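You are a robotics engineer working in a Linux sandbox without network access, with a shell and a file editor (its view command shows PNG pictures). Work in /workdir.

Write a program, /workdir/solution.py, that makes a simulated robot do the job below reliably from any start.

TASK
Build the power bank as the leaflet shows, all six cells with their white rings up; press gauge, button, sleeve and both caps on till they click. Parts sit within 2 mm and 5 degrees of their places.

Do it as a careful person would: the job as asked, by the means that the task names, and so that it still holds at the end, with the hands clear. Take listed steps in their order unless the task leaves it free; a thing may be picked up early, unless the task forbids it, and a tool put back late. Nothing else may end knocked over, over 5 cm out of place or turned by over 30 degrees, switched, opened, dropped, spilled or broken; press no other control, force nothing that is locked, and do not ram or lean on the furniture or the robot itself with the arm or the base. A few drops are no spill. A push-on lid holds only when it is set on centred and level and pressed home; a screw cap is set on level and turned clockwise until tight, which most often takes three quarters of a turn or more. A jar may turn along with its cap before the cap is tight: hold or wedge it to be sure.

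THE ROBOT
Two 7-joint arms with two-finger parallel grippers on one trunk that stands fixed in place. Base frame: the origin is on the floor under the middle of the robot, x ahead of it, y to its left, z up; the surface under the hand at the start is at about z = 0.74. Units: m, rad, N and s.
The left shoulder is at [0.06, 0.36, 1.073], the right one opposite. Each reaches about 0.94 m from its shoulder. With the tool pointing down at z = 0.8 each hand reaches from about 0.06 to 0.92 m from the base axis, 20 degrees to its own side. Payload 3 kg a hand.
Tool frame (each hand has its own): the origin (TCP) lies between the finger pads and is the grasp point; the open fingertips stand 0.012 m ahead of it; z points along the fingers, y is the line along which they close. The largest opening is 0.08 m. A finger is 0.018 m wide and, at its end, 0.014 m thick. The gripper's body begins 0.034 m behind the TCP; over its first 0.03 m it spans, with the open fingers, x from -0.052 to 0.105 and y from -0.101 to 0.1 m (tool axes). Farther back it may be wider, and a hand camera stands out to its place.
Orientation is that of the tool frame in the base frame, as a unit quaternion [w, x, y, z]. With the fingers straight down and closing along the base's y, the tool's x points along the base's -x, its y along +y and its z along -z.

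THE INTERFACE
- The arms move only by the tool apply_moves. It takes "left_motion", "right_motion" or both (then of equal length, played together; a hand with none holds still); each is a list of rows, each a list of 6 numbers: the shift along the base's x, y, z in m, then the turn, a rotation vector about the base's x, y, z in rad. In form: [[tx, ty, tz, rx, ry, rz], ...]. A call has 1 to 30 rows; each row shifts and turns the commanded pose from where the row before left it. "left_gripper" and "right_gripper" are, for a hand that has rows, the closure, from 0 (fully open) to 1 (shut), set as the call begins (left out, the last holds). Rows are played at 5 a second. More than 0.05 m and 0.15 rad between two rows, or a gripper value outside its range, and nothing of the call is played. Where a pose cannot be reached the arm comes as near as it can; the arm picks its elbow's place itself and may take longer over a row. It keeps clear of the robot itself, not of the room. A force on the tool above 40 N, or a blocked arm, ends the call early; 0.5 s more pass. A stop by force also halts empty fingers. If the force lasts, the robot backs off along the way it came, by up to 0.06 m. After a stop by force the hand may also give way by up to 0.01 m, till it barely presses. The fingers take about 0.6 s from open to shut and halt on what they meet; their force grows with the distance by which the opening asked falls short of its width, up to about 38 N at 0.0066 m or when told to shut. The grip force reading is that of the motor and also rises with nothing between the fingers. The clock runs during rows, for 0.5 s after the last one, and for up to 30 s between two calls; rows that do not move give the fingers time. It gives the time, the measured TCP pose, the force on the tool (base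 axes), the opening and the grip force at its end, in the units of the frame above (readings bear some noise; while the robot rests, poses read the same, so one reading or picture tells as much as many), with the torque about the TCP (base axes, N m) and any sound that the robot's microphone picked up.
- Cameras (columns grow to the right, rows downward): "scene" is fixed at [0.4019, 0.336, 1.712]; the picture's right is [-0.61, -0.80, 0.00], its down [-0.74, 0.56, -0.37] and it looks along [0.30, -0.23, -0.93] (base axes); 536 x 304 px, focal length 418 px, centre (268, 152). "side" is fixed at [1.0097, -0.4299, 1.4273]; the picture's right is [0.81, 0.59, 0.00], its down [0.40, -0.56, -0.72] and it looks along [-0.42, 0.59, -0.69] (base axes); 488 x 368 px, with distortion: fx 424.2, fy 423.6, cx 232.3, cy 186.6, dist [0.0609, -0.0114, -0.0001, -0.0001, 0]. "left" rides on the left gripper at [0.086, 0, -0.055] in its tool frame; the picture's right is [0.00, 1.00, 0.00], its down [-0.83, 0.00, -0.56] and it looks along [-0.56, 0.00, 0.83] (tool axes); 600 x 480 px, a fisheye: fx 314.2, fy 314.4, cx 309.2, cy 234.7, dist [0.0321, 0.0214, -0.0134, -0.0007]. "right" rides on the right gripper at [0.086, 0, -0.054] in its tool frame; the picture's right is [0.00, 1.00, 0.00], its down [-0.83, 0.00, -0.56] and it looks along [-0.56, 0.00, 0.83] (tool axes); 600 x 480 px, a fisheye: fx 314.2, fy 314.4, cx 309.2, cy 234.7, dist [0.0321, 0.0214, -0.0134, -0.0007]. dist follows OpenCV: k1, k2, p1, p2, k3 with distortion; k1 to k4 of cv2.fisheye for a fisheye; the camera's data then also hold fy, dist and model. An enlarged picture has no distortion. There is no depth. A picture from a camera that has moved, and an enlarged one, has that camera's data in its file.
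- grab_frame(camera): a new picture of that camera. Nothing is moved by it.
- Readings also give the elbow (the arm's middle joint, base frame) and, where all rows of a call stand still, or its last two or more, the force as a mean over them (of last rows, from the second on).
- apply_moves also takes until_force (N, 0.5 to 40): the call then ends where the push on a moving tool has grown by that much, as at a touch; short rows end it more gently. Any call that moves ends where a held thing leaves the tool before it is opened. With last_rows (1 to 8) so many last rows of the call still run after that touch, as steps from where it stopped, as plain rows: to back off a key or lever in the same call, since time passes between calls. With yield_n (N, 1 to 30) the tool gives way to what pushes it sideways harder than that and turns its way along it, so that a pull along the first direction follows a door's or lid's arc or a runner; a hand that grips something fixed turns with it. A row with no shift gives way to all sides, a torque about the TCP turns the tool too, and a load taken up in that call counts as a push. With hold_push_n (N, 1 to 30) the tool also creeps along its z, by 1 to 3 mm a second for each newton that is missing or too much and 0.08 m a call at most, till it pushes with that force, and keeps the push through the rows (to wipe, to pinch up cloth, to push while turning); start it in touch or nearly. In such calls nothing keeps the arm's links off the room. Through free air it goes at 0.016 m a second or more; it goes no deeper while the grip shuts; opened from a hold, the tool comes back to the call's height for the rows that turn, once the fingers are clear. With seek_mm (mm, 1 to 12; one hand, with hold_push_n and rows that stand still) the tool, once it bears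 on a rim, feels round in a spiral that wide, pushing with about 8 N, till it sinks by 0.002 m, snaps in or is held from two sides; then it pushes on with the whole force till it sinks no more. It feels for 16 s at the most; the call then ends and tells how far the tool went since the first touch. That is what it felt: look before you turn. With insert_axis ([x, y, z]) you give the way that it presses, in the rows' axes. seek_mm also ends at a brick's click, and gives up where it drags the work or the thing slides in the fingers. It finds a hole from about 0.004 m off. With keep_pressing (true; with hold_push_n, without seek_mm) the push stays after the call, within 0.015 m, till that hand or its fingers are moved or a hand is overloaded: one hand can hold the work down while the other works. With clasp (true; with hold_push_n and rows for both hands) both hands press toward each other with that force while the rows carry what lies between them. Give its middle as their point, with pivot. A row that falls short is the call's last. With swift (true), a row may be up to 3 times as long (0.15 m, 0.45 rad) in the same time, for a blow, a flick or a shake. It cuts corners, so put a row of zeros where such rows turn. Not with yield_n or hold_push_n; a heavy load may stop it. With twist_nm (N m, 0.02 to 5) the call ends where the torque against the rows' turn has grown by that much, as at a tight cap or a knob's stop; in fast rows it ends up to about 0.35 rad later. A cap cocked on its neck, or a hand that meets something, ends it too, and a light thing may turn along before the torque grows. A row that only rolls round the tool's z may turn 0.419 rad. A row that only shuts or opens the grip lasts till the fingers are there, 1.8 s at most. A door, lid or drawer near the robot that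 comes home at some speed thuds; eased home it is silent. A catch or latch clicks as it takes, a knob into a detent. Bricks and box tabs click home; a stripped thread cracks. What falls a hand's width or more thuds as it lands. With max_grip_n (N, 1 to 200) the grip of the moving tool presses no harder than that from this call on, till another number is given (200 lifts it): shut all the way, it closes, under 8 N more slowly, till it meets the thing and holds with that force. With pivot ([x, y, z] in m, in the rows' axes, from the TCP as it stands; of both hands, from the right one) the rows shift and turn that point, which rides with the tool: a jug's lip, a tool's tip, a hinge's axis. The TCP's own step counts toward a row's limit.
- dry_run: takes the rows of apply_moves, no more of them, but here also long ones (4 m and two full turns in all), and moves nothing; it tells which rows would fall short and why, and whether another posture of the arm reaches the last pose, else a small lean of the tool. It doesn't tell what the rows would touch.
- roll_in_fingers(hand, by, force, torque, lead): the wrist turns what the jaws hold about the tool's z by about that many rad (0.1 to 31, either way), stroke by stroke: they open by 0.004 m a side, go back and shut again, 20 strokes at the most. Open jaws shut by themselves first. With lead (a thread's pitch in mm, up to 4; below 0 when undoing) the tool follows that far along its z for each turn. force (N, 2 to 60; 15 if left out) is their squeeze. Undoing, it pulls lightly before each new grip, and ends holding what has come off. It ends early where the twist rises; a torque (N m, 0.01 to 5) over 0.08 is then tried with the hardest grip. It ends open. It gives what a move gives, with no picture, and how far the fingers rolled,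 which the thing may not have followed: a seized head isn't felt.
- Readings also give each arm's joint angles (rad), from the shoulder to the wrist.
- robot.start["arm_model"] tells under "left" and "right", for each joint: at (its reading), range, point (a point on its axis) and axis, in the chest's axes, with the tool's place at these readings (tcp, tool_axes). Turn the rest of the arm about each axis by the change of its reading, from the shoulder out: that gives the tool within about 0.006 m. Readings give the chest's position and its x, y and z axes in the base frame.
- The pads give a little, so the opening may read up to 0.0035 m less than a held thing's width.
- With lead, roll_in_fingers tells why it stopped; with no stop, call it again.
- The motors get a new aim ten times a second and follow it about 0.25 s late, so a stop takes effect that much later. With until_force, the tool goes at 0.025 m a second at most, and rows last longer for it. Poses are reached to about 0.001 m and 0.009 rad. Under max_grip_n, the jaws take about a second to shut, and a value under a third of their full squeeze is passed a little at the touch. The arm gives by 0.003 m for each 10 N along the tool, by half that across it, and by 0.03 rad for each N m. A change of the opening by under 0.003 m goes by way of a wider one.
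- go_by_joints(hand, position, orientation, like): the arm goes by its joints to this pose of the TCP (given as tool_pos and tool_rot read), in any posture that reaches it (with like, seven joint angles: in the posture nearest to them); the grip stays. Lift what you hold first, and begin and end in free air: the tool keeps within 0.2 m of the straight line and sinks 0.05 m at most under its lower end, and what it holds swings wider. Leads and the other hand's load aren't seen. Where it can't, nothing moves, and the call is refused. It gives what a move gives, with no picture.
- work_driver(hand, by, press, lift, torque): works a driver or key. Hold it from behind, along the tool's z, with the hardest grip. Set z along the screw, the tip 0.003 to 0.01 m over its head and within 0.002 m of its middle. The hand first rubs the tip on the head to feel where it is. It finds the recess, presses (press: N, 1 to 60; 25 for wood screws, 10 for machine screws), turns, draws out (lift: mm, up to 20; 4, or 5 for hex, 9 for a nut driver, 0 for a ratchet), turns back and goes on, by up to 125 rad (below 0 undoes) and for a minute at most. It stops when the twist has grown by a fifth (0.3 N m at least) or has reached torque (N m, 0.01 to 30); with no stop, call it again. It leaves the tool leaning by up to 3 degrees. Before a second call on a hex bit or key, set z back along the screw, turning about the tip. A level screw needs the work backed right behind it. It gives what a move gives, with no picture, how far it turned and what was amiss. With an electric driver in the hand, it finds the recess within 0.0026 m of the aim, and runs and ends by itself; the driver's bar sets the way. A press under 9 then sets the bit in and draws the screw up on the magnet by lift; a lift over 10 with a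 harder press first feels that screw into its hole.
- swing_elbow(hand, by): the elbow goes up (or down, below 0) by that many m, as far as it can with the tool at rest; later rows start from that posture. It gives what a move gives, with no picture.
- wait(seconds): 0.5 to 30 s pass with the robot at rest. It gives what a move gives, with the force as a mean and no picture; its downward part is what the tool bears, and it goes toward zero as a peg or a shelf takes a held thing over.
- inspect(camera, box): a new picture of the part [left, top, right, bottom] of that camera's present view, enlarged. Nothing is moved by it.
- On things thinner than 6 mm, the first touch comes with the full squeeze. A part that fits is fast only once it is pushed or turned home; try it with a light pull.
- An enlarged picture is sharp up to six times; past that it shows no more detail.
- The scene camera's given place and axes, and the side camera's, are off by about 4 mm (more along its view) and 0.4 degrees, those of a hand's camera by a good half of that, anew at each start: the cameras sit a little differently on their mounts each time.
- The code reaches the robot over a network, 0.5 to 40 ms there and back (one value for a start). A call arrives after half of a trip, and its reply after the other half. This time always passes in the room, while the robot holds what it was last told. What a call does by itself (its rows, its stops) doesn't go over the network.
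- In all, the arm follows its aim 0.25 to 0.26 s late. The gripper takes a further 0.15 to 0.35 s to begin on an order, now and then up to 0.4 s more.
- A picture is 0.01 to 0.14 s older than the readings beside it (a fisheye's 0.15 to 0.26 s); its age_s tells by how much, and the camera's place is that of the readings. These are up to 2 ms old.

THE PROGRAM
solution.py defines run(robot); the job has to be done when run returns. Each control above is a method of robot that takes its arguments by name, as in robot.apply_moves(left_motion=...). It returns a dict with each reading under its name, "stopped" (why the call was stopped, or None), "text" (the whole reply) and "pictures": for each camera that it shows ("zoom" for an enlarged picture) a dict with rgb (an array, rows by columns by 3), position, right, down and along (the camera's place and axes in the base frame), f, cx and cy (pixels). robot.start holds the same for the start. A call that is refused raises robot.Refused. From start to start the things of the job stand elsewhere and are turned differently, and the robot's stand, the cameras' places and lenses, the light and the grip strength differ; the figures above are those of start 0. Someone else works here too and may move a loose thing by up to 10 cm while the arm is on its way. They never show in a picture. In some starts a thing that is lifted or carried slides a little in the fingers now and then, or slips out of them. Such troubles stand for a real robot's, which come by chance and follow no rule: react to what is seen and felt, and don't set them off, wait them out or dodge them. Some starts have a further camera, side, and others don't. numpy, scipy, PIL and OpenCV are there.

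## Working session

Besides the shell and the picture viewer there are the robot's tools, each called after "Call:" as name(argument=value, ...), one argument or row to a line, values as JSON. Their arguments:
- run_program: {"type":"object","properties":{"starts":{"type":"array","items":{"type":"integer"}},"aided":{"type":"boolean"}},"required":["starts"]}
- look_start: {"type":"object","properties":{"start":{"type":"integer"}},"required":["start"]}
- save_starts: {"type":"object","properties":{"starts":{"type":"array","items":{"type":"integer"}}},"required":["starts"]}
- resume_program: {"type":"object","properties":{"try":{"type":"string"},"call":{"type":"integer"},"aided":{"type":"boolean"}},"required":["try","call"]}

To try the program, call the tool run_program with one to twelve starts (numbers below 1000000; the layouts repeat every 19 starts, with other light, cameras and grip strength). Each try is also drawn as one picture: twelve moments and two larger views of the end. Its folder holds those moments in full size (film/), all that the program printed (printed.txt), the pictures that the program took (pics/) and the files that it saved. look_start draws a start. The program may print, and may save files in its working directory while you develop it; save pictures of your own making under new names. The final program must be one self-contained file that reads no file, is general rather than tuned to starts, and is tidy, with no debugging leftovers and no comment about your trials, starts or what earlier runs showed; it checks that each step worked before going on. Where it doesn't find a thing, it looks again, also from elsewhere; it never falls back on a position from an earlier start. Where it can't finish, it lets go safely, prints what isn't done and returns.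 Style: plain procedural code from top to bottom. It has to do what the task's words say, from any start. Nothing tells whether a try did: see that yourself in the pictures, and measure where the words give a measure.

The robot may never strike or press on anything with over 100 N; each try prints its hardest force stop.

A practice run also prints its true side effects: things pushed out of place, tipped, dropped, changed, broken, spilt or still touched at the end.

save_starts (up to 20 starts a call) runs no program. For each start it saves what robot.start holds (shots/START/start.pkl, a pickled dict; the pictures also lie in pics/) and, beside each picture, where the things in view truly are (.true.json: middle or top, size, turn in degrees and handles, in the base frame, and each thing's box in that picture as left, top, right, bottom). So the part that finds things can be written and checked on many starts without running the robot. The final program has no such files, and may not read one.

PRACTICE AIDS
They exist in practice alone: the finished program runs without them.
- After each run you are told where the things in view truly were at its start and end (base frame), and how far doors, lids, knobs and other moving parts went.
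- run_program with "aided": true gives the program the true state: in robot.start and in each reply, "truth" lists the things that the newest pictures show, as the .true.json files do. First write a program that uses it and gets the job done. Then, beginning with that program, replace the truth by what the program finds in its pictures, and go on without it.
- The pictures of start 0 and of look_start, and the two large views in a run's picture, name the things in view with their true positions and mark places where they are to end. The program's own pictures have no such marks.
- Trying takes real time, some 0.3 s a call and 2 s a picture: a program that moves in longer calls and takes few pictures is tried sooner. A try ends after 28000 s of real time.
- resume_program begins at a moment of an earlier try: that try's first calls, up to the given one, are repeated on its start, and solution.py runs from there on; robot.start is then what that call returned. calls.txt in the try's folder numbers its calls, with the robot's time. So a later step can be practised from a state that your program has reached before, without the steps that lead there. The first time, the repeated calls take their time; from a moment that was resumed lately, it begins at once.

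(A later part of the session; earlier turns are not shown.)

```bash
cd /workdir; ls runs | tail -30; ls dev; grep -h -o "heard[^|]*" runs/024_*/moves.txt runs/024_*/log.txt 2>/dev/null | sort | uniq -c | sort -rn | head -20; cat dev/pr.py; cat dev/trace.py
```

```text
019_start18
019_start3
019_start8
020_start1
020_start11
020_start17
020_start18
020_start3
020_start5
020_start8
020_start9
021_start3
022_start3
022_start8
022_start9
023_start3
023_start8
023_start9
024_start38
024_start39
024_start40
024_start41
024_start42
024_start43
024_start44
024_start45
024_start46
024_start47
024_start48
024_start49
c1.py
d2.py
d3.py
d4.py
d5.py
dims.py
e1.py
e10.py
e11.py
e12.py
e13.py
e14.py
e2.py
e3.py
e4.py
e5.py
e6.py
e7.py
e8.py
e9.py
f1.py
f2.py
f3.py
f4.py
f5.py
f6.py
g1.py
g2.py
g3.py
g4.py
g5.py
g6.py
h1.py
h2.py
hooks.py
lay.py
lg.sh
lib.py
m1.py
m2.py
meas.py
mock.py
mont.py
mounts.pkl
moved.py
mv.sh
o1.py
opt.py
pf.py
pr.py
s1.py
t1.py
t2.py
t3.py
t4.py
t5.py
t6.py
t7.py
trace.py
v1.py
v2.py
x1.py
x2.py
x3.py
xlib.py
     26 heard: snap
     12 heard: snap 
      8 heard: pop
      4 heard: pop 
      2 heard: snap, pop
      1 heard: thud 
      1 heard: thud
      1 heard: snap, snap 
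      1 heard: snap, snap
      1 heard: pop, pop 
      1 heard: pop, pop
import re,sys
# compact view of the moves of a run between two calls
run,a,b=sys.argv[1],int(sys.argv[2]),int(sys.argv[3]); last=None; out=''
for l in open('/workdir/runs/%s/moves.txt'%run):
    n=int(l.split()[0])
    if not a<=n<=b: continue
    m=re.match(r'\s*\d+\s+\S+ (\w) (\S*) \d+ \((\S+) (\S+) (\S+)\) yaw (\S+) tilt (\S+) F \[(.*?)\] gap (\S+)',l)
    if not m: continue
    F=[float(x) for x in m[8].split()]; who=m[2].split('<'); h=re.search(r'heard: ([a-z, ]+)',l); h=' **'+h[1].strip() if h else ''; st='!' if 'stopped' in l else ''
    if 'travel' in who and not h and not st: continue
    tag=who[0]+'<'+(who[1] if len(who)>1 else '')
    if tag!=last or who[0] not in('bear_down','settle'):
        if who[0] in('lower','bear_down','settle') and last and not last.startswith('lower') or who[0] not in('lower','bear_down','settle'): out+='\n%d %s '%(n,m[1])
        out+='%s(%.1f %.1f y%.0f t%.1f g%s) '%(tag if who[0] not in('lower','bear_down') else who[0][:3],float(m[3]),float(m[4]),float(m[6]),float(m[7]),m[9].split('/')[0])
    out+='%.1f/%.0f%s%s '%(float(m[5]),F[2],st,h); last=tag
print(out)


import sys, os, traceback
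TR = dict(n=0, truth=[], views=[], depth=0, quiet=0, pics=0, t=0.0, t0=time.time(), lim=99, real=3300)
def log(*a):
    with open('log.txt', 'a') as f: print('%4d %6.1f' % (TR['n'], TR['t']), '  ' * TR['depth'] + ' '.join(str(x) for x in a), file=f)
def caller():
    f = sys._getframe(2); names = []
    while f and len(names) < 4:
        n = f.f_code.co_name
        if n not in ('f', 'w', 'send', 'play', '<listcomp>', 'run', 'run0', 'build', '<module>', 'do_step') and f.f_globals is globals(): names.append(n)
        f = f.f_back
    return '<'.join(names)
class Spy:
    def __init__(s, r): s.r = r; s.start = r.start; s.Refused = r.Refused
    def __getattr__(s, n):
        def f(**k):
            try: r = getattr(s.r, n)(**k)
            except s.Refused as e:
                log('REFUSED', n, str(e)[:200]); raise
            TR['n'] += 1; TR['t'] = r.get('time', TR['t'])
            if r.get('truth'): TR['truth'] = r['truth']
            if n == 'dry_run':
                if 'fall short' in r['text']: log('DRY', r['text'].split('\n')[0][:260])
            elif n != 'inspect':
                h = k.get('hand') or ('left' if 'left_motion' in k else 'right'); w, x, y, z = r[h + '_tool_rot']
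                T = pose(r[h + '_tool_pos'], Rotation.from_quat([x, y, z, w]).as_matrix()) @ pose(rotation=DOWN)
                extra = [l for l in r['text'].split('\n') if not l.startswith(('left_', 'right_', 'time', 'chest', 'truth', 'left joints', 'right joints')) and l.strip()]
                with open('moves.txt', 'a') as o:
                    print('%4d %6.1f' % (TR['n'], TR['t']), h[0], caller(), len(k.get(h + '_motion', [])), desc(T), 'F', np.array(r[h + '_contact_force']), 'gap %.1f/%.0f' % (r[h + '_finger_gap'] * 1e3, r[h + '_finger_force']), 'q%.1f' % np.abs(np.array(r[h + '_joint angles'])[[0, 2, 4]]).max(), ' | '.join(extra)[:160], file=o)
                for l in extra:
                    if 'heard' in l: log('##', l)
            return r
        return f
def near_truth(th):
    c = [w for w in true_things(TR['truth']) if w['name'] == th['name']]
    if not c: return ''
    w = min(c, key=lambda w: norm(middle(w) - middle(th)))
    return 'err %s yaw %.1f T%d' % (np.round((middle(th) - middle(w)) * 1e3, 1), np.degrees(wrapped(2 * (yaw_of(th['pose']) - yaw_of(w['pose']))) / 2), w['tilt'])
def dump_views(tag, things):
    for v in TR['views']:
        TR['pics'] += 1; name = 'v/%04d_%s' % (v['call'], tag.replace(' ', ''))
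        cv2.imwrite(name + '.jpg', draw(v, v.get('drawn', things), ()) if 'img' not in v else v['img'], [cv2.IMWRITE_JPEG_QUALITY, 85])
        if KEEP: pickle.dump(dict(view={k: x for k, x in v.items() if k in ('rgb', 'f', 'centre', 'hand', 'gap', 'tool')}, mount=STATE['mount'], given=STATE['given_mount'], white=STATE['white'], poses=[(t['name'], t['pose']) for t in STATE['things']], before=v['before'], truth=v['truth']), open(name + '.pkl', 'wb'))
    TR['views'] = []
KEEP = True
def wrap(name, after=None, quiet=False):
    g = globals()[name]
    def w(*a, **k):
        TR['quiet'] += quiet; TR['depth'] += 1; c0 = time.process_time(); r = None
        try:
            r = g(*a, **k); return r
        except Trouble as e:
            log('TROUBLE in', name, e); raise
        finally:
            TR['quiet'] -= quiet; TR['depth'] -= 1
            try:
                if after: after(r, time.process_time() - c0, *a, **k)
            except Exception: log(traceback.format_exc())
    globals()[name] = w
def a_shoot(r, dt, *a):
    if r is None: return
    r['call'] = TR['n']
    if not TR['quiet'] or TR.get('survey'):
        r['before'] = [(t['name'], t['pose']) for t in STATE['things']]; r['truth'] = TR['truth']; (TR['survey'] if TR['quiet'] else TR['views']).append(r)
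def a_refine(r, dt, group, views, radii, others=(), slack=LOOSE, *a, **k):
    if TR['quiet'] or r is None: return
    nm = [n for n in ('LOOSE', 'NEAR', 'LEVEL', 'STEADY', 'ASKEW', 'IN_GRIP', 'SLID') if n in globals() and globals()[n] is slack]
    log('refine', '+'.join(t['name'] for t in group)[:30], [v.get('call') for v in views], nm[0] if nm else '', 's=%.2f n=%.0f' % (r, group[0].get('marks', 0)), desc(group[0]['pose']))
    if group[0]['name'] != 'fingers':
        for v in views:
            v.setdefault('last', {}).update({t['name'] + (str(np.round(t['pose'][:2, 3] * 50)) if t['name'] == 'cell' else ''): dict(t) for t in group})
def a_plan(r, dt, step, targets):
    if not r: log('NO PLAN', step['name'], '%.1fs' % dt)
    else: log('PLAN', step['name'], ':', r['thing']['name'], r['hand'], 'seat' if 'seat' in r else 'stage', 'cost %.1f' % r['cost'], 'from', desc(r['thing']['pose']), 'to', desc(r['goal']), 'w %.0f' % (r['grip']['width'] * 1e3), 'm', r['margin'], 'tool', desc(grip_frame(r) @ pose(rotation=DOWN)), '%.1fs' % dt)
def flush(tag, things):
    for v in TR['views']: v['drawn'] = things
    dump_views(tag, things)
def a_thing(tag):
    def f(r, dt, *a):
        th = ([x['thing'] for x in a if isinstance(x, dict) and 'thing' in x] + [x for x in a if isinstance(x, dict) and 'shape' in x])[0]
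        log(tag.upper(), th['name'], desc(th['pose']), near_truth(th), 'flat' if th.get('flat') else '', '' if r is None or tag == 'aim' else r, '%.1fs' % dt)
        for v in TR['views']: v['drawn'] = list(v.get('last', {}).values())
        dump_views(tag + '_' + th['name'], [])
    return f
def a_grip(r, dt, *a, **k):
    h = STATE['held']
    if h: log('grip', desc(h['grip'] @ pose(rotation=DOWN)))
def a_survey(r, dt):
    log('SURVEY %.0fs' % dt, len(STATE['things']))
    for t in STATE['things']: log('   ', t['name'], desc(t['pose']), '%.2f' % t.get('score', 0))
    pickle.dump(dict(V=[{k: x for k, x in v.items() if k in ('rgb', 'f', 'centre', 'hand', 'gap', 'tool')} for v in TR['survey'][1:]], mount=STATE['mount'], given=STATE['given_mount'], truth=[t for v in TR['survey'][1:] for t in v['truth']], stack=[(t['name'], t['pose']) for t in STATE['stack']]), open('survey%d.pkl' % TR['n'], 'wb')) if KEEP and STATE['surveys'] > 1 else 0
    TR['survey'] = [0]
TR['survey'] = [0]
wrap('shoot', a_shoot); wrap('refine', a_refine); wrap('next_transfer', a_plan, True); wrap('survey', a_survey, True); wrap('check_grip', a_grip)
wrap('choose_pose', lambda r, dt, th, *a: log('choose', th['name'], desc(th['pose'])) if not TR['quiet'] else 0, True)
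for _n in ('examine', 'take', 'aim', 'sits_right', 'insert'): wrap(_n, a_thing(_n))
for _n in ('feel_in', 'press_home', 'square_up', 'let_go', 'set_down', 'clear_hands', 'unwind', 'examine_anyhow', 'free_hand'):
    wrap(_n, lambda r, dt, *a, _n=_n: log(_n, 'done', r if r is not None else ''))
def light(x):
    if isinstance(x, dict):
        for k in ('pyramid', 'flat', 'last', 'drawn'):
            if 'rgb' in x: x.pop(k, 0)
    return x
do_step0 = do_step
def do_step(step):
    if step.get('no', 0) >= TR['lim'] or time.time() - TR['t0'] > TR['real']: raise KeyboardInterrupt
    for t in STATE['things']:
        for v in t.get('views', []): light(v)
    S = {k: v for k, v in STATE.items() if k not in ('robot', 'reply', 'tried', 'lens')}
    shapes = [(t, t.pop('shape')) for t in {id(t): t for t in STATE['things'] + STATE['stack']}.values()]
    try: pickle.dump((S, step['no']), open('state%d.pkl' % TR['n'], 'wb'))
    finally:
        for t, s in shapes: t['shape'] = s
    log('==== STEP', step['no'], step['name'], 'real %.0f' % (time.time() - TR['t0']))
    return do_step0(step)
steps0 = leaflet_steps
def leaflet_steps():
    steps = steps0()
    for i, s in enumerate(steps): s['no'] = i
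    return steps
def print(*a, **k):
    import builtins
    if 'file' in k: return builtins.print(*a, **k)
    log('>>', *a)
    if 'in place' not in str(a[0]): builtins.print(*a)
run0 = run
def run(robot):
    os.makedirs('v', exist_ok=True); robot = Spy(robot)
    try: run0(robot)
    except KeyboardInterrupt: print('limit')
    except Exception:
        log(traceback.format_exc()); raise
    finally: log('END real %.0f' % (time.time() - TR['t0']))
```

```bash
cd /workdir; cat dev/hooks.py; cat dev/x2.py; cat dev/lg.sh dev/mv.sh; ls runs/024_start46 | head -30; head -30 runs/024_start46/calls.txt
```

```text
import pickle, time
np.set_printoptions(suppress=True, precision=2, linewidth=200)
NAMES={'case foot':'foot','green contact board':'green','grey cell spacer':'grey','red cell spacer':'red','round cell':'cell','yellow contact board':'yellow','blue power board':'blue','charge gauge':'gauge','orange button':'button','case sleeve':'sleeve','top cap':'top cap'}
def true_things(truth):
    out=[]
    for t in truth:
        name=NAMES.get(t['name'],'dust cap' if 'dust' in t['name'] else None)
        if name is None: continue
        th=new_thing(name,pose((0,0,0),yawed(np.radians(t['yaw'])))); th['pose'][:3,3]=np.array(t['centre'])-th['shape']['middle']; th['tilt']=t['tilt']; out.append(th)
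    return out
def draw(view,things,others=(),gamma=0.6):
    im=np.ascontiguousarray((255*(view['rgb'][:,:,::-1]/255.)**gamma).astype(np.uint8))
    for th in things:
        m=edge_marks(th,view,others)
        if len(m):
          for p in edge_lines(th['pose'],m,view)[1]: cv2.circle(im,(int(p[0]*16),int(p[1]*16)),10,(0,255,0) if th['name'] not in('green',) else (255,0,255),-1,cv2.LINE_AA,4)
    return im
def desc(P):
    return '(%.2f %.2f %.2f) yaw %.2f tilt %.2f'%(*(P[:3,3]*1e3),np.degrees(yaw_of(P)),np.degrees(tilt_of(P)))
import glob
def where(tag):
    r = STATE['robot'].r.inspect(camera=STATE['hand'], box=[200, 200, 400, 400]); TR['n'] += 1
    log(tag, ' '.join('%s %s' % (NAMES.get(t['name'], t['name'])[:6], np.round(np.array(t['centre']) * 1e3).astype(int)) for t in r['truth'] if NAMES.get(t['name']) in [m['name'] for m in STATE['stack']]))
def pull(hand, name, tips, width, rise):
    th = member(name); fr = over_part(hand, th['pose'], tips, (90, 270))
    travel(hand, shifted(fr, 0.015 * UP), width + 8 * MM); move(hand, [[shifted(fr, MM * UP)]], 4 * MM, until_force=4); settle(hand, fr, .5 * MM, .35 * MM)
    send(hand, [STILL] * 5, opening=0)
    send(hand, [[0, 0, rise / 6, 0, 0, 0]] * 6 + [STILL] * 3); where('lifted ' + name)
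    lower(hand, rise + MM, 2.5); send(hand, [STILL] * 5, opening=width + 8 * MM); move(hand, [[shifted(fr, 0.03 * UP)]])
def poke(hand, name, x, y, z, forces, opening=0.0):
    fr = over_part(hand, member(name)['pose'] @ pose([x * MM, y * MM, 0]), z, (90, 270))
    travel(hand, shifted(fr, 0.012 * UP), opening); lower(hand, 0.016, 3, 1.5 * MM)
    for f in forces:
        send(hand, [STILL] * 10, hold_push_n=f, keep_pressing=True); log('poke', name, x, y, f, reading(hand, 'contact_force'), '%.1f' % (tool(hand)[2, 3] * 1e3 - fr[2, 3] * 1e3))
    STATE['aim'][hand] = tool(hand); move(hand, [[shifted(fr, 0.02 * UP)]], 0.005); log('poked')
def run(robot):
    os.makedirs('v', exist_ok=True); robot = Spy(robot)
    foot = [t for t in robot.start['truth'] if t['name'] == 'case foot'][0]['centre']
    y = robot.start['left_tool_pos'][1]; s = 3 if abs(y - .3961) < .002 else 8 if abs(y - .2819) < .002 else 9
    f = sorted(glob.glob('/workdir/runs/020_start%d/state*.pkl' % s), key=lambda f: int(f.split('state')[-1][:-4]))[0]
    S, no = pickle.load(open(f, 'rb')); STATE.update(S, robot=robot, reply=robot.start)
    for t in STATE['things'] + STATE['stack']: t['shape'] = new_thing(t['name'], None)['shape']
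    for h in HANDS: STATE['aim'][h] = tool(h); move(h, [[HOME[h]]], opening=0.08)
    steps = leaflet_steps(); F = (5, 9, 13, 18, 25, 32)
    if s != 8:
        build([steps[0], steps[14]]); h = STATE['hand']
        jobs = [lambda: poke(h, 'sleeve', 0, 0, 80, F, 0.04), lambda: poke(h, 'sleeve', 32, 0, 80, F), lambda: pull(h, 'sleeve', 66, 52.3 * MM, 8 * MM)]
        def cap():
            STATE['stack'].append(dict(member('foot'), name='blue')); build([steps[15]])
        jobs += [cap, lambda: pull(STATE['hand'], 'top cap', 4.5, 52.2 * MM, 8 * MM), lambda: poke(STATE['hand'], 'top cap', 0, 0, 8.5, F, 0.03), lambda: poke(STATE['hand'], 'top cap', 0, 25, 8.5, F, 0.02), lambda: pull(STATE['hand'], 'top cap', 4.5, 52.2 * MM, 8 * MM)]
    else:
        plan = next_transfer({'name': 'blue'}); use(plan['hand']); examine(plan); plan = next_transfer({'name': 'blue'}); use(plan['hand']); examine(plan); take(plan); set_down(plan['goal'], plan['put_margin']); examine(plan)
        STATE['stack'].append(plan['thing']); build([steps[12], steps[13], dict(steps[16], guides=['blue'])]); h = STATE['hand']
        jobs = [lambda: poke(h, 'gauge', 0, 0, 10, F), lambda: poke(h, 'button', 0, 0, 10.6, F), lambda: poke(h, 'dust cap', 0, 0, 17.2, F), lambda: pull(h, 'dust cap', 11, 12 * MM, 8 * MM), lambda: pull(h, 'button', 6, 10 * MM, 5 * MM)]
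    for f in jobs:
        try: f()
        except Exception: log(traceback.format_exc())
    log('END real %.0f' % (time.time() - TR['t0']))
#!/bin/sh
# usage: lg.sh run from to [all]
awk -v a=$2 -v b=$3 '$1>=a && $1<=b' /workdir/runs/$1/log.txt | grep -v '^ *[0-9]* *[0-9.]*     \(cell tray\|board tray\|leaflet\)' | { [ -n "$4" ] && cat || grep -v "refine\|  grip (\|let_go done\|set_down done"; } | cut -c1-${W:-190}
#!/bin/sh
awk -v a=$2 -v b=$3 '$1>=a && $1<=b' /workdir/runs/$1/moves.txt | sed 's/: the force on the tool changed by.*//; s/ (left hand)//; s/ (right hand)//' | cut -c1-${W:-190}
calls.txt
film
film.png
log.txt
moves.txt
pics
printed.txt
solution.py
state124.pkl
state175.pkl
state216.pkl
state247.pkl
state279.pkl
state306.pkl
state335.pkl
state366.pkl
state414.pkl
state445.pkl
state478.pkl
state506.pkl
state51.pkl
state536.pkl
state593.pkl
state626.pkl
state663.pkl
state78.pkl
state866.pkl
survey939.pkl
v
1 2.0 s apply_moves
2 3.1 s apply_moves
3 3.1 s inspect
4 3.2 s inspect
5 6.2 s apply_moves
6 6.3 s inspect
7 6.3 s inspect
8 10.0 s apply_moves
9 11.1 s apply_moves
10 11.2 s inspect
11 11.2 s inspect
12 14.3 s apply_moves
13 15.5 s apply_moves
14 15.5 s inspect
15 15.5 s inspect
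16 18.3 s apply_moves
17 18.3 s inspect
18 18.3 s inspect
19 21.7 s apply_moves
20 25.3 s apply_moves
21 26.4 s apply_moves
22 26.4 s inspect
23 26.4 s inspect
24 28.8 s apply_moves
25 28.8 s inspect
26 28.9 s inspect
27 31.0 s apply_moves
28 31.0 s inspect
29 31.1 s inspect
30 34.2 s apply_moves
```

```bash
cd /workdir; for s in 40 43 46 48 49; do echo "== $s"; grep -n "##\|==== STEP 1[2-6]\|>>" runs/024_start$s/log.txt | cut -d: -f2- | awk '$1>450' | cut -c1-130; done
```

```text
== 40
 498  776.0 >> The cell is in place.
 516  803.2 >> Trouble with the cell: the cell has slid in the fingers.
 558  867.0 >> The cell is in place.
 589  906.7 >> The cell is in place.
 620  955.2 >> The cell is in place.
 647  995.2 >> The red is in place.
 676 1033.3 >> The yellow is in place.
 718 1087.4 >> The blue is in place.
 718 1087.4 ==== STEP 12 gauge real 2305
 737 1122.4 >> Trouble with the gauge: the right arm was stopped: stopped in row 9 (right hand): the force on the tool changed by 
 789 1187.4 ==== STEP 12 gauge real 2503
 826 1268.9 >> Trouble with the gauge: the gauge has slid in the fingers.
 876 1332.0 ==== STEP 12 gauge real 2734
 900 1399.0     ## heard: snap
 906 1405.4 >> The gauge is in place.
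 906 1405.4 ==== STEP 13 button real 2827
 931 1448.0     ## heard: snap
 937 1454.2 >> The button is in place.
 937 1454.2 ==== STEP 14 sleeve real 2912
 964 1500.2     ## heard: snap
 970 1506.8 >> The sleeve is in place.
 970 1506.8 ==== STEP 15 top cap real 3025
1018 1574.8     ## heard: snap
1023 1579.2 >> The top cap is in place.
1023 1579.2 ==== STEP 16 dust cap real 3263
1086 1670.8     ## heard: pop
1093 1680.8 >> Trouble with the dust cap: the dust cap doesn't go in.
1104 1702.3 >> limit
== 43
 473  744.6 >> Trouble with the cell: the cell has slid in the fingers.
 538  861.4 >> Trouble with the cell: the cell has slid in the fingers.
 615  992.8 >> The cell is in place.
 645 1035.0 >> The cell is in place.
 660 1053.5 >> Trouble with the cell: the cell has slid in the fingers.
 699 1115.8 >> The cell is in place.
 714 1133.3 >> Trouble with the cell: the cell has slid in the fingers.
 754 1193.6 >> The cell is in place.
 806 1273.2 >> The red is in place.
 858 1355.2 >> The yellow is in place.
 886 1394.3 >> The blue is in place.
 886 1394.3 ==== STEP 12 gauge real 2854
 931 1469.2     ## heard: snap
 937 1475.4 >> The gauge is in place.
 937 1475.4 ==== STEP 13 button real 2986
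 960 1511.6     ## heard: snap
 966 1518.2 >> The button is in place.
 966 1518.2 ==== STEP 14 sleeve real 3071
 999 1574.1     ## heard: snap
1005 1580.8 >> The sleeve is in place.
1005 1580.8 ==== STEP 15 top cap real 3181
1054 1645.5     ## heard: snap
1058 1649.1 >> The top cap is in place.
1058 1649.1 >> limit
== 46
 478  691.3 >> The red is in place.
 506  729.6 >> The yellow is in place.
 536  768.6 >> The blue is in place.
 536  768.6 ==== STEP 12 gauge real 1765
 587  845.0     ## heard: snap
 593  851.3 >> The gauge is in place.
 593  851.3 ==== STEP 13 button real 1945
 620  893.0     ## heard: snap
 626  899.2 >> The button is in place.
 626  899.2 ==== STEP 14 sleeve real 2050
 657  945.2     ## heard: snap
 663  951.8 >> The sleeve is in place.
 663  951.8 ==== STEP 15 top cap real 2151
 728 1053.9     ## heard: snap
 729 1055.4     ## heard: pop
 862 1211.1     ## heard: pop
 863 1211.1 >> Trouble with the top cap: the top cap doesn't sit right.
 866 1225.7 ==== STEP 15 top cap real 3187
 884 1252.6     ## heard: pop
 886 1252.6 >> Trouble with the top cap: the power bank is not where it was.
 939 1319.4 >> limit
== 48
 532  806.0 >> The cell is in place.
 562  851.7 >> The red is in place.
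 589  889.0 >> The yellow is in place.
 620  936.7 >> The blue is in place.
 620  936.7 ==== STEP 12 gauge real 2142
 644  972.1     ## heard: snap
 650  978.6 >> The gauge is in place.
 650  978.6 ==== STEP 13 button real 2224
 675 1018.1     ## heard: snap
 681 1024.5 >> The button is in place.
 681 1024.5 ==== STEP 14 sleeve real 2321
 718 1073.3     ## heard: snap
 724 1080.3 >> The sleeve is in place.
 724 1080.3 ==== STEP 15 top cap real 2451
 754 1130.0     ## heard: pop
 759 1141.4     ## heard: snap, snap
 766 1147.8     ## heard: pop
 923 1323.0 >> Trouble with the top cap: the top cap doesn't sit right.
 924 1328.9 ==== STEP 15 top cap real 3271
 941 1350.5 >> Trouble with the top cap: the power bank is not where it was.
 944 1355.2       ## heard: pop, pop
 944 1355.2   >> While clearing the hands: the right arm was stopped: stopped in row 5 (right hand): the force on the tool passed 
 950 1364.4   >> While clearing the hands: the right arm was stopped: stopped in row 5 (right hand): the force on the tool changed
 955 1369.8   >> While clearing the hands: the right arm was stopped: stopped in row 4 (right hand): the force on the tool changed
 998 1418.8 >> limit
== 49
 463  683.8 >> Trouble with the cell: the cell has slid in the fingers.
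 507  752.6 >> The cell is in place.
 540  795.4 >> The cell is in place.
 559  820.4 >> Trouble with the cell: the cell has slid in the fingers.
 602  886.0 >> The cell is in place.
 632  924.9 >> The red is in place.
 660  962.0 >> The yellow is in place.
 692 1008.9 >> The blue is in place.
 692 1008.9 ==== STEP 12 gauge real 2265
 736 1078.1 >> Trouble with the gauge: the gauge has slid in the fingers.
 747 1100.0 ==== STEP 12 gauge real 2380
 771 1132.4     ## heard: snap
 778 1139.9 >> The gauge is in place.
 778 1139.9 ==== STEP 13 button real 2459
 828 1217.9     ## heard: snap
 834 1224.3 >> The button is in place.
 834 1224.3 ==== STEP 14 sleeve real 2593
 898 1318.0     ## heard: snap
 904 1324.4 >> The sleeve is in place.
 904 1324.4 ==== STEP 15 top cap real 2771
 956 1390.8     ## heard: snap, pop
1123 1581.5 >> Trouble with the top cap: the top cap doesn't sit right.
1125 1587.8 >> limit
```

```bash
cd /workdir; for s in 3 8 9; do echo == $s;  grep "##\|poke\|lifted\|STEP" runs/022_start$s/log.txt | cut -c1-140; done
```

```text
== 3
   2    6.2 ==== STEP 0 foot real 8
  21   43.1 ==== STEP 14 sleeve real 66
  40   75.5     ## heard: snap
  48   89.1 poke sleeve 0 0 5 [-1.1  1.   4.7] 0.5
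  49   91.6 poke sleeve 0 0 9 [0.4 0.5 8.4] 0.3
  50   94.1 poke sleeve 0 0 13 [-2.   1.3 12.9] 0.1
  51   96.6 poke sleeve 0 0 18 [-0.6  1.3 17.7] -0.1
  52   99.1 poke sleeve 0 0 25 [-1.6  2.1 24.2] -0.4
    jobs = [lambda: poke(h, 'sleeve', 0, 0, 80, F, 0.04), lambda: poke(h, 'sleeve', 32, 0, 80, F), lambda: pull(h, 'sleeve', 66, 52.3 * MM, 
  File "solution.py", line 1986, in poke
    send(hand, [STILL] * 10, hold_push_n=f, keep_pressing=True); log('poke', name, x, y, f, reading(hand, 'contact_force'), '%.1f' % (tool(h
    jobs = [lambda: poke(h, 'sleeve', 0, 0, 80, F, 0.04), lambda: poke(h, 'sleeve', 32, 0, 80, F), lambda: pull(h, 'sleeve', 66, 52.3 * MM, 
  File "solution.py", line 1984, in poke
  64  114.4 lifted sleeve foot [740  -2 758] sleeve [740  -1 797]
  67  120.2 ==== STEP 15 top cap real 195
  86  152.5     ## heard: snap
  96  166.3 lifted top cap foot [742  -2 758] blue [ 789 -124  760] sleeve [742  -2 797] top ca [742  -3 837]
 102  179.0 poke top cap 0 0 5 [-0.6  0.8  5.1] -0.7
 103  181.5 poke top cap 0 0 9 [-0.1  0.5  8.9] -0.8
 104  184.1 poke top cap 0 0 13 [ 0.1  0.9 13.3] -0.8
 105  186.6 poke top cap 0 0 18 [-0.2  0.9 17.5] -0.9
 106  189.1 poke top cap 0 0 25 [-1.8  1.8 24.1] -1.0
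    jobs += [cap, lambda: pull(STATE['hand'], 'top cap', 4.5, 52.2 * MM, 8 * MM), lambda: poke(STATE['hand'], 'top cap', 0, 0, 8.5, F, 0.03)
  File "solution.py", line 1986, in poke
    send(hand, [STILL] * 10, hold_push_n=f, keep_pressing=True); log('poke', name, x, y, f, reading(hand, 'contact_force'), '%.1f' % (tool(h
    jobs += [cap, lambda: pull(STATE['hand'], 'top cap', 4.5, 52.2 * MM, 8 * MM), lambda: poke(STATE['hand'], 'top cap', 0, 0, 8.5, F, 0.03)
  File "solution.py", line 1984, in poke
    jobs += [cap, lambda: pull(STATE['hand'], 'top cap', 4.5, 52.2 * MM, 8 * MM), lambda: poke(STATE['hand'], 'top cap', 0, 0, 8.5, F, 0.03)
== 8
  21   41.8 ==== STEP 12 gauge real 68
  44   80.5     ## heard: snap
  50   87.1 ==== STEP 13 button real 138
  85  154.6     ## heard: snap
  90  160.1 ==== STEP 16 dust cap real 250
 164  270.9 ==== STEP 16 dust cap real 475
 183  342.7     ## heard: snap
 191  356.4 poke gauge 0 0 5 [-1.5  1.8  6.4] 0.7
 192  358.9 poke gauge 0 0 9 [-3.2  3.6 10. ] 0.9
 193  361.4 poke gauge 0 0 13 [-2.7  3.1 13.4] 0.8
 194  363.9 poke gauge 0 0 18 [-3.5  3.1 18.1] 0.5
 195  366.4 poke gauge 0 0 25 [-4.1  4.  24. ] 0.3
    jobs = [lambda: poke(h, 'gauge', 0, 0, 10, F), lambda: poke(h, 'button', 0, 0, 10.6, F), lambda: poke(h, 'dust cap', 0, 0, 17.2, F), lam
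  File "solution.py", line 1986, in poke
    send(hand, [STILL] * 10, hold_push_n=f, keep_pressing=True); log('poke', name, x, y, f, reading(hand, 'contact_force'), '%.1f' % (tool(h
 200  377.7 poke button 0 0 5 [-2.3  0.5  4.9] -0.0
 201  380.2 poke button 0 0 9 [-3.4  1.9  9.4] -0.1
 202  382.8 poke button 0 0 13 [-1.2  0.6 12.8] -0.3
 203  385.3 poke button 0 0 18 [-2.7  1.9 17.2] -0.4
 204  387.8 poke button 0 0 25 [-5.1  3.9 25.6] -0.4
    jobs = [lambda: poke(h, 'gauge', 0, 0, 10, F), lambda: poke(h, 'button', 0, 0, 10.6, F), lambda: poke(h, 'dust cap', 0, 0, 17.2, F), lam
  File "solution.py", line 1986, in poke
    send(hand, [STILL] * 10, hold_push_n=f, keep_pressing=True); log('poke', name, x, y, f, reading(hand, 'contact_force'), '%.1f' % (tool(h
 209  398.6 poke dust cap 0 0 5 [-1.5  1.8  3.8] 0.6
 210  401.2 poke dust cap 0 0 9 [-0.6  0.9  9.4] 0.5
 211  403.7 poke dust cap 0 0 13 [-3.3  2.1 13.4] 0.1
 212  406.2 poke dust cap 0 0 18 [-2.   2.3 17.4] 0.3
 213  408.8 poke dust cap 0 0 25 [-1.7  2.8 24.4] -0.1
    jobs = [lambda: poke(h, 'gauge', 0, 0, 10, F), lambda: poke(h, 'button', 0, 0, 10.6, F), lambda: poke(h, 'dust cap', 0, 0, 17.2, F), lam
  File "solution.py", line 1986, in poke
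    send(hand, [STILL] * 10, hold_push_n=f, keep_pressing=True); log('poke', name, x, y, f, reading(hand, 'contact_force'), '%.1f' % (tool(h
    jobs = [lambda: poke(h, 'gauge', 0, 0, 10, F), lambda: poke(h, 'button', 0, 0, 10.6, F), lambda: poke(h, 'dust cap', 0, 0, 17.2, F), lam
    jobs = [lambda: poke(h, 'gauge', 0, 0, 10, F), lambda: poke(h, 'button', 0, 0, 10.6, F), lambda: poke(h, 'dust cap', 0, 0, 17.2, F), lam
== 9
   2    6.7 ==== STEP 0 foot real 8
  21   45.2 ==== STEP 14 sleeve real 69
  60  128.9     ## heard: snap
  68  142.8 poke sleeve 0 0 5 [-0.4  1.1  5.5] 0.6
  69  145.3 poke sleeve 0 0 9 [-0.3  0.7  9.2] 0.2
  70  147.9 poke sleeve 0 0 13 [-2.3  1.  14. ] -0.1
  71  150.4 poke sleeve 0 0 18 [-3.4  0.4 17.1] -0.1
  72  152.9 poke sleeve 0 0 25 [-3.9  0.8 25.5] -0.5
    jobs = [lambda: poke(h, 'sleeve', 0, 0, 80, F, 0.04), lambda: poke(h, 'sleeve', 32, 0, 80, F), lambda: pull(h, 'sleeve', 66, 52.3 * MM, 
  File "solution.py", line 1986, in poke
    send(hand, [STILL] * 10, hold_push_n=f, keep_pressing=True); log('poke', name, x, y, f, reading(hand, 'contact_force'), '%.1f' % (tool(h
    jobs = [lambda: poke(h, 'sleeve', 0, 0, 80, F, 0.04), lambda: poke(h, 'sleeve', 32, 0, 80, F), lambda: pull(h, 'sleeve', 66, 52.3 * MM, 
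  File "solution.py", line 1984, in poke
  86  170.0 lifted sleeve foot [788 166 752] sleeve [788 166 791]
  89  175.9 ==== STEP 15 top cap real 259
 129  251.1     ## heard: snap, pop
 140  269.2 ## heard: snap, pop
 142  271.5 lifted top cap foot [789 166 745] blue [ 577 -163  749] sleeve [789 166 784] top ca [790 168 831]
 148  283.4 poke top cap 0 0 5 [-0.9  0.5  4.5] 0.2
 149  285.9 poke top cap 0 0 9 [ 0.3 -0.6  8.9] 0.0
 150  288.5 ## heard: snap
 150  288.5 poke top cap 0 0 13 [-1.6  0.4 13.5] -1.2
 151  291.0 poke top cap 0 0 18 [-1.9  2.1 17.6] -1.2
 152  293.5 ## heard: pop
 152  293.5 poke top cap 0 0 25 [-3.2  0.6 25. ] -1.4
    jobs += [cap, lambda: pull(STATE['hand'], 'top cap', 4.5, 52.2 * MM, 8 * MM), lambda: poke(STATE['hand'], 'top cap', 0, 0, 8.5, F, 0.03)
  File "solution.py", line 1986, in poke
    send(hand, [STILL] * 10, hold_push_n=f, keep_pressing=True); log('poke', name, x, y, f, reading(hand, 'contact_force'), '%.1f' % (tool(h
    jobs += [cap, lambda: pull(STATE['hand'], 'top cap', 4.5, 52.2 * MM, 8 * MM), lambda: poke(STATE['hand'], 'top cap', 0, 0, 8.5, F, 0.03)
  File "solution.py", line 1984, in poke
    jobs += [cap, lambda: pull(STATE['hand'], 'top cap', 4.5, 52.2 * MM, 8 * MM), lambda: poke(STATE['hand'], 'top cap', 0, 0, 8.5, F, 0.03)
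```

```bash
cd /workdir; W=170 dev/mv.sh 022_start9 104 156 | cut -c1-170; echo; W=170 dev/mv.sh 022_start3 78 106 | cut -c1-170
```

```text
 104  208.6 l move<travel<set_down<cap 12 (666.80 -104.80 781.50) yaw -179.88 tilt 11.14 F [ 0.  -0.8 -0.1] gap 51.4/38 
 106  211.2 l move<set_down<cap 9 (667.80 -103.20 764.90) yaw 179.54 tilt 11.14 F [ 1.1  1.3 -0.2] gap 51.4/38 
 107  212.8 l lower<set_down<cap 11 (667.90 -103.90 761.60) yaw 179.54 tilt 11.14 F [-0.1  0.7 -0.2] gap 51.4/38 stopped in row 5
 108  214.7 l let_go<set_down<cap 5 (667.70 -104.10 761.60) yaw 179.54 tilt 10.79 F [ 0.5 -0.2 -0.4] gap 64.4/0 
 109  216.1 l move<let_go<set_down<cap 4 (668.80 -105.60 773.70) yaw 179.54 tilt 10.79 F [0.7 0.9 0.1] gap 64.4/0 
 110  217.4 l move<travel<go_over<examine 3 (668.90 -105.70 784.00) yaw 179.54 tilt 10.79 F [ 0.7 -0.5 -0.6] gap 64.4/0 
 111  221.0 l move<travel<go_over<examine 15 (652.30 -154.70 877.40) yaw -90.08 tilt 0.11 F [-0.8 -0.8  0.5] gap 80.0/0 
 113  223.7 l move<travel<take<cap 9 (651.80 -103.40 774.60) yaw -90.08 tilt 0.11 F [-0.1  0.7 -0.3] gap 80.0/0 
 115  225.9 l move<take<cap 7 (651.90 -103.90 762.80) yaw -90.08 tilt 0.11 F [ 0.3  0.4 -0.6] gap 80.0/0 
 116  226.8 l settle<take<cap 2 (651.40 -102.90 762.80) yaw -90.16 tilt 0.47 F [ 0.3  0.  -0.8] gap 80.0/0 
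 117  227.8 l settle<take<cap 2 (651.60 -104.00 761.60) yaw -90.08 tilt 0.11 F [-0.3  0.6  1.4] gap 80.0/0 
 118  229.7 l take<cap 5 (651.60 -103.90 762.00) yaw -90.08 tilt 0.11 F [ 0.6 -0.3  0.1] gap 72.1/38 
 119  231.2 l move<take<cap 5 (652.00 -103.90 773.30) yaw -90.08 tilt 0.11 F [-1.1 -0.4  0. ] gap 72.1/38 
 120  236.7 l move<travel<go_over<aim 24 (810.10 209.30 931.00) yaw 59.90 tilt 0.11 F [ 0.2 -1.  -0.1] gap 72.1/38 
 123  239.4 l move<travel<aim<insert 8 (788.50 164.90 854.30) yaw 60.93 tilt 0.00 F [ 0.  -0.4  0.1] gap 72.1/38 
 124  240.5 l move<aim<insert<cap 3 (788.50 164.80 853.00) yaw 60.93 tilt 0.00 F [ 0.3 -0.1  0.3] gap 72.1/38 
 126  242.0 l feel_in<insert<cap 3 (788.20 166.00 849.10) yaw 60.93 tilt 0.00 F [-0.7  0.2  0. ] gap 72.1/38 
 127  245.9 l lower<feel_in<insert<cap 20 (787.70 165.10 838.50) yaw 60.93 tilt 0.00 F [-0.2 -0.2  1.5] gap 72.1/38 stopped in row 16
 128  248.2 l lower<feel_in<insert<cap 9 (788.40 165.70 838.40) yaw 60.93 tilt 0.11 F [-1.5 -1.9  7.1] gap 72.1/38 
 129  251.1 l lower<feel_in<insert<cap 12 (789.20 166.20 836.90) yaw 60.93 tilt 0.00 F [-3.1  1.4 17.1] gap 72.1/38 heard: snap, pop
 130  253.9 l let_go<insert<cap 5 (789.10 166.70 837.40) yaw 60.93 tilt 0.16 F [-0.7  1.   0.7] gap 79.2/0 
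 131  255.3 l move<let_go<insert<cap 4 (787.10 167.30 839.50) yaw 60.93 tilt 0.11 F [ 1.   0.2 -0.6] gap 79.2/0 
 132  256.6 l move<let_go<insert<cap 4 (789.00 165.70 849.00) yaw 60.93 tilt 0.11 F [1.  0.9 0.3] gap 79.2/0 
 134  259.1 l move<travel<go_over<sits_right 9 (814.50 208.80 953.50) yaw 60.93 tilt 0.11 F [-0.1 -1.  -0.3] gap 79.2/0 
 136  263.6 l move<travel<pull<<lambda> 16 (791.40 165.10 852.00) yaw -28.96 tilt 0.26 F [0.6 1.3 0. ] gap 60.0/0 
 137  265.4 l move<pull<<lambda> 6 (789.60 166.00 838.00) yaw -28.96 tilt 0.26 F [ 0.  -0.1 -0.3] gap 60.0/0 
 138  266.3 l settle<pull<<lambda> 2 (789.70 165.70 837.00) yaw -28.96 tilt 0.26 F [ 0.1 -0.3  0.8] gap 60.0/0 
 139  267.2 l settle<pull<<lambda> 2 (790.20 167.00 837.00) yaw -28.96 tilt 0.46 F [ 0.2  0.5 -0.1] gap 60.0/0 
 140  269.2 l pull<<lambda> 5 (790.00 166.80 837.10) yaw -28.96 tilt 0.34 F [ 0.  -0.4 -0.3] gap 51.8/38 heard: snap, pop
 141  271.5 l pull<<lambda> 9 (790.60 167.80 844.00) yaw -28.96 tilt 0.34 F [ 0.7  0.2 -0.2] gap 51.8/38 
 143  274.1 l lower<pull<<lambda> 14 (790.10 166.80 838.30) yaw -28.96 tilt 0.36 F [-0.1 -0.2  0.5] gap 51.8/38 stopped in row 10
 144  275.8 l pull<<lambda> 5 (790.10 166.80 838.30) yaw -28.96 tilt 0.36 F [0.2 0.3 0.2] gap 60.8/0 
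 145  276.9 l move<pull<<lambda> 3 (791.80 166.30 867.00) yaw -28.96 tilt 0.36 F [ 0.   0.2 -0.3] gap 60.8/0 
 146  278.5 l move<travel<poke<<lambda> 5 (790.20 166.60 851.80) yaw -28.96 tilt 0.11 F [-0.9 -0.6 -0.1] gap 29.6/0 
 147  280.9 l lower<poke<<lambda> 13 (790.20 167.70 841.40) yaw -28.96 tilt 0.11 F [0.3 1.1 0.3] gap 29.6/0 stopped in row 9
 148  283.4 l poke<<lambda> 10 (790.40 167.80 841.20) yaw -28.96 tilt 0.26 F [-0.9  0.5  4.5] gap 29.6/0 
 149  285.9 l poke<<lambda> 10 (790.50 167.80 841.00) yaw -29.07 tilt 0.36 F [ 0.3 -0.6  8.9] gap 29.6/0 
 150  288.5 l poke<<lambda> 10 (791.10 167.60 839.80) yaw -29.07 tilt 0.41 F [-1.6  0.4 13.5] gap 29.6/0 heard: snap
 151  291.0 l poke<<lambda> 10 (791.60 167.30 839.80) yaw -29.07 tilt 0.47 F [-1.9  2.1 17.6] gap 29.6/0 
 152  293.5 l poke<<lambda> 10 (792.60 167.30 839.60) yaw -29.07 tilt 0.72 F [-3.2  0.6 25. ] gap 29.6/0 heard: pop
 153  294.7 l move<travel<poke<<lambda> 3 (791.50 167.80 840.50) yaw -29.07 tilt 0.58 F [ 3.9 -2.3  7.5] gap 29.6/0 
 154  295.9 l move<travel<poke<<lambda> 3 (791.30 167.90 840.30) yaw -29.07 tilt 0.46 F [ 2.9 -1.9  6.1] gap 29.6/0 
 155  297.0 l move<travel<poke<<lambda> 3 (791.10 168.10 840.20) yaw -29.07 tilt 0.46 F [ 1.9 -1.3  8.6] gap 29.6/0 
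 156  299.0 l move<travel<pull<<lambda> 5 (789.90 166.80 839.30) yaw -29.07 tilt 0.47 F [-0.8 -0.4  8.9] gap 60.8/1 

  79  138.2 l move<travel<aim<insert 8 (740.80 -2.90 858.10) yaw 0.11 tilt 0.26 F [ 0.4 -0.4 -0.2] gap 51.7/22 
  80  139.3 l move<aim<insert<cap 3 (741.30 -2.10 857.20) yaw 0.11 tilt 0.26 F [ 0.2 -0.2  0. ] gap 51.7/22 
  82  140.8 l feel_in<insert<cap 3 (741.40 -2.10 852.70) yaw 0.57 tilt 0.26 F [ 0.2  0.  -0.4] gap 51.7/22 
  83  144.5 l lower<feel_in<insert<cap 20 (741.00 -2.30 842.80) yaw 0.57 tilt 0.26 F [-0.7  0.2  0.6] gap 51.7/22 stopped in row 16
  84  147.0 l lower<feel_in<insert<cap 10 (741.80 -2.70 842.40) yaw 0.46 tilt 0.23 F [-2.8  0.7  8.2] gap 51.7/22 
  85  149.7 l lower<feel_in<insert<cap 11 (742.80 -2.90 841.20) yaw 0.46 tilt 0.47 F [-3.2  1.9 16.4] gap 51.7/22 
  86  152.5 l let_go<insert<cap 5 (742.50 -3.10 841.70) yaw 0.57 tilt 0.47 F [-0.8 -0.4 -0.1] gap 57.9/0 heard: snap
  87  153.8 l move<let_go<insert<cap 4 (741.20 -1.70 843.60) yaw 0.57 tilt 0.34 F [ 0.3 -0.5  0.1] gap 57.9/0 
  88  155.1 l move<let_go<insert<cap 4 (743.00 -3.90 855.10) yaw 0.46 tilt 0.36 F [-0.1 -0.4  0. ] gap 57.9/0 
  90  157.4 l move<travel<go_over<sits_right 8 (756.80 -5.60 945.10) yaw 0.57 tilt 0.36 F [ 0.1 -0.1 -0.3] gap 57.9/0 
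  92  160.4 l move<travel<pull<<lambda> 8 (742.90 -3.20 856.50) yaw 0.57 tilt 0.36 F [-0.5 -0.2 -0.2] gap 59.9/0 
  93  162.1 l move<pull<<lambda> 6 (742.90 -3.80 842.00) yaw 0.23 tilt 0.36 F [ 0.3 -0.2 -1. ] gap 59.9/0 
  94  164.0 l pull<<lambda> 5 (742.90 -3.60 842.20) yaw 0.23 tilt 0.36 F [-0.2  0.2 -0.3] gap 51.9/22 
  95  166.3 l pull<<lambda> 9 (743.10 -2.60 850.10) yaw 0.23 tilt 0.36 F [-0.4  0.5 -1.5] gap 51.9/22 
  97  169.2 l lower<pull<<lambda> 14 (743.00 -3.20 842.40) yaw 0.23 tilt 0.36 F [ 1.1  0.  -1.5] gap 51.9/22 stopped in row 11
  98  171.1 l pull<<lambda> 5 (742.90 -3.20 842.40) yaw 0.23 tilt 0.36 F [0.9 0.2 0.5] gap 60.0/0 
  99  172.2 l move<pull<<lambda> 3 (742.40 -3.40 871.60) yaw 0.69 tilt 0.26 F [-0.6 -0.8 -0.4] gap 60.0/0 
 100  173.8 l move<travel<poke<<lambda> 5 (742.90 -4.00 857.60) yaw 0.69 tilt 0.26 F [ 0.7 -0.3 -0.4] gap 30.0/0 
 101  176.5 l lower<poke<<lambda> 13 (743.50 -3.70 845.10) yaw 0.69 tilt 0.26 F [ 0.1 -0.7  0.4] gap 30.0/0 stopped in row 11
 102  179.0 l poke<<lambda> 10 (743.90 -4.00 845.00) yaw 0.69 tilt 0.16 F [-0.6  0.8  5.1] gap 29.9/0 
 103  181.5 l poke<<lambda> 10 (744.00 -4.10 844.90) yaw 0.69 tilt 0.34 F [-0.1  0.5  8.9] gap 29.9/0 
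 104  184.1 l poke<<lambda> 10 (744.60 -4.20 844.90) yaw 0.69 tilt 0.46 F [ 0.1  0.9 13.3] gap 29.9/0 
 105  186.6 l poke<<lambda> 10 (744.90 -4.50 844.80) yaw 0.69 tilt 0.47 F [-0.2  0.9 17.5] gap 29.9/0 
 106  189.1 l poke<<lambda> 10 (745.90 -5.00 844.70) yaw 0.69 tilt 0.62 F [-1.8  1.8 24.1] gap 29.9/0 
```

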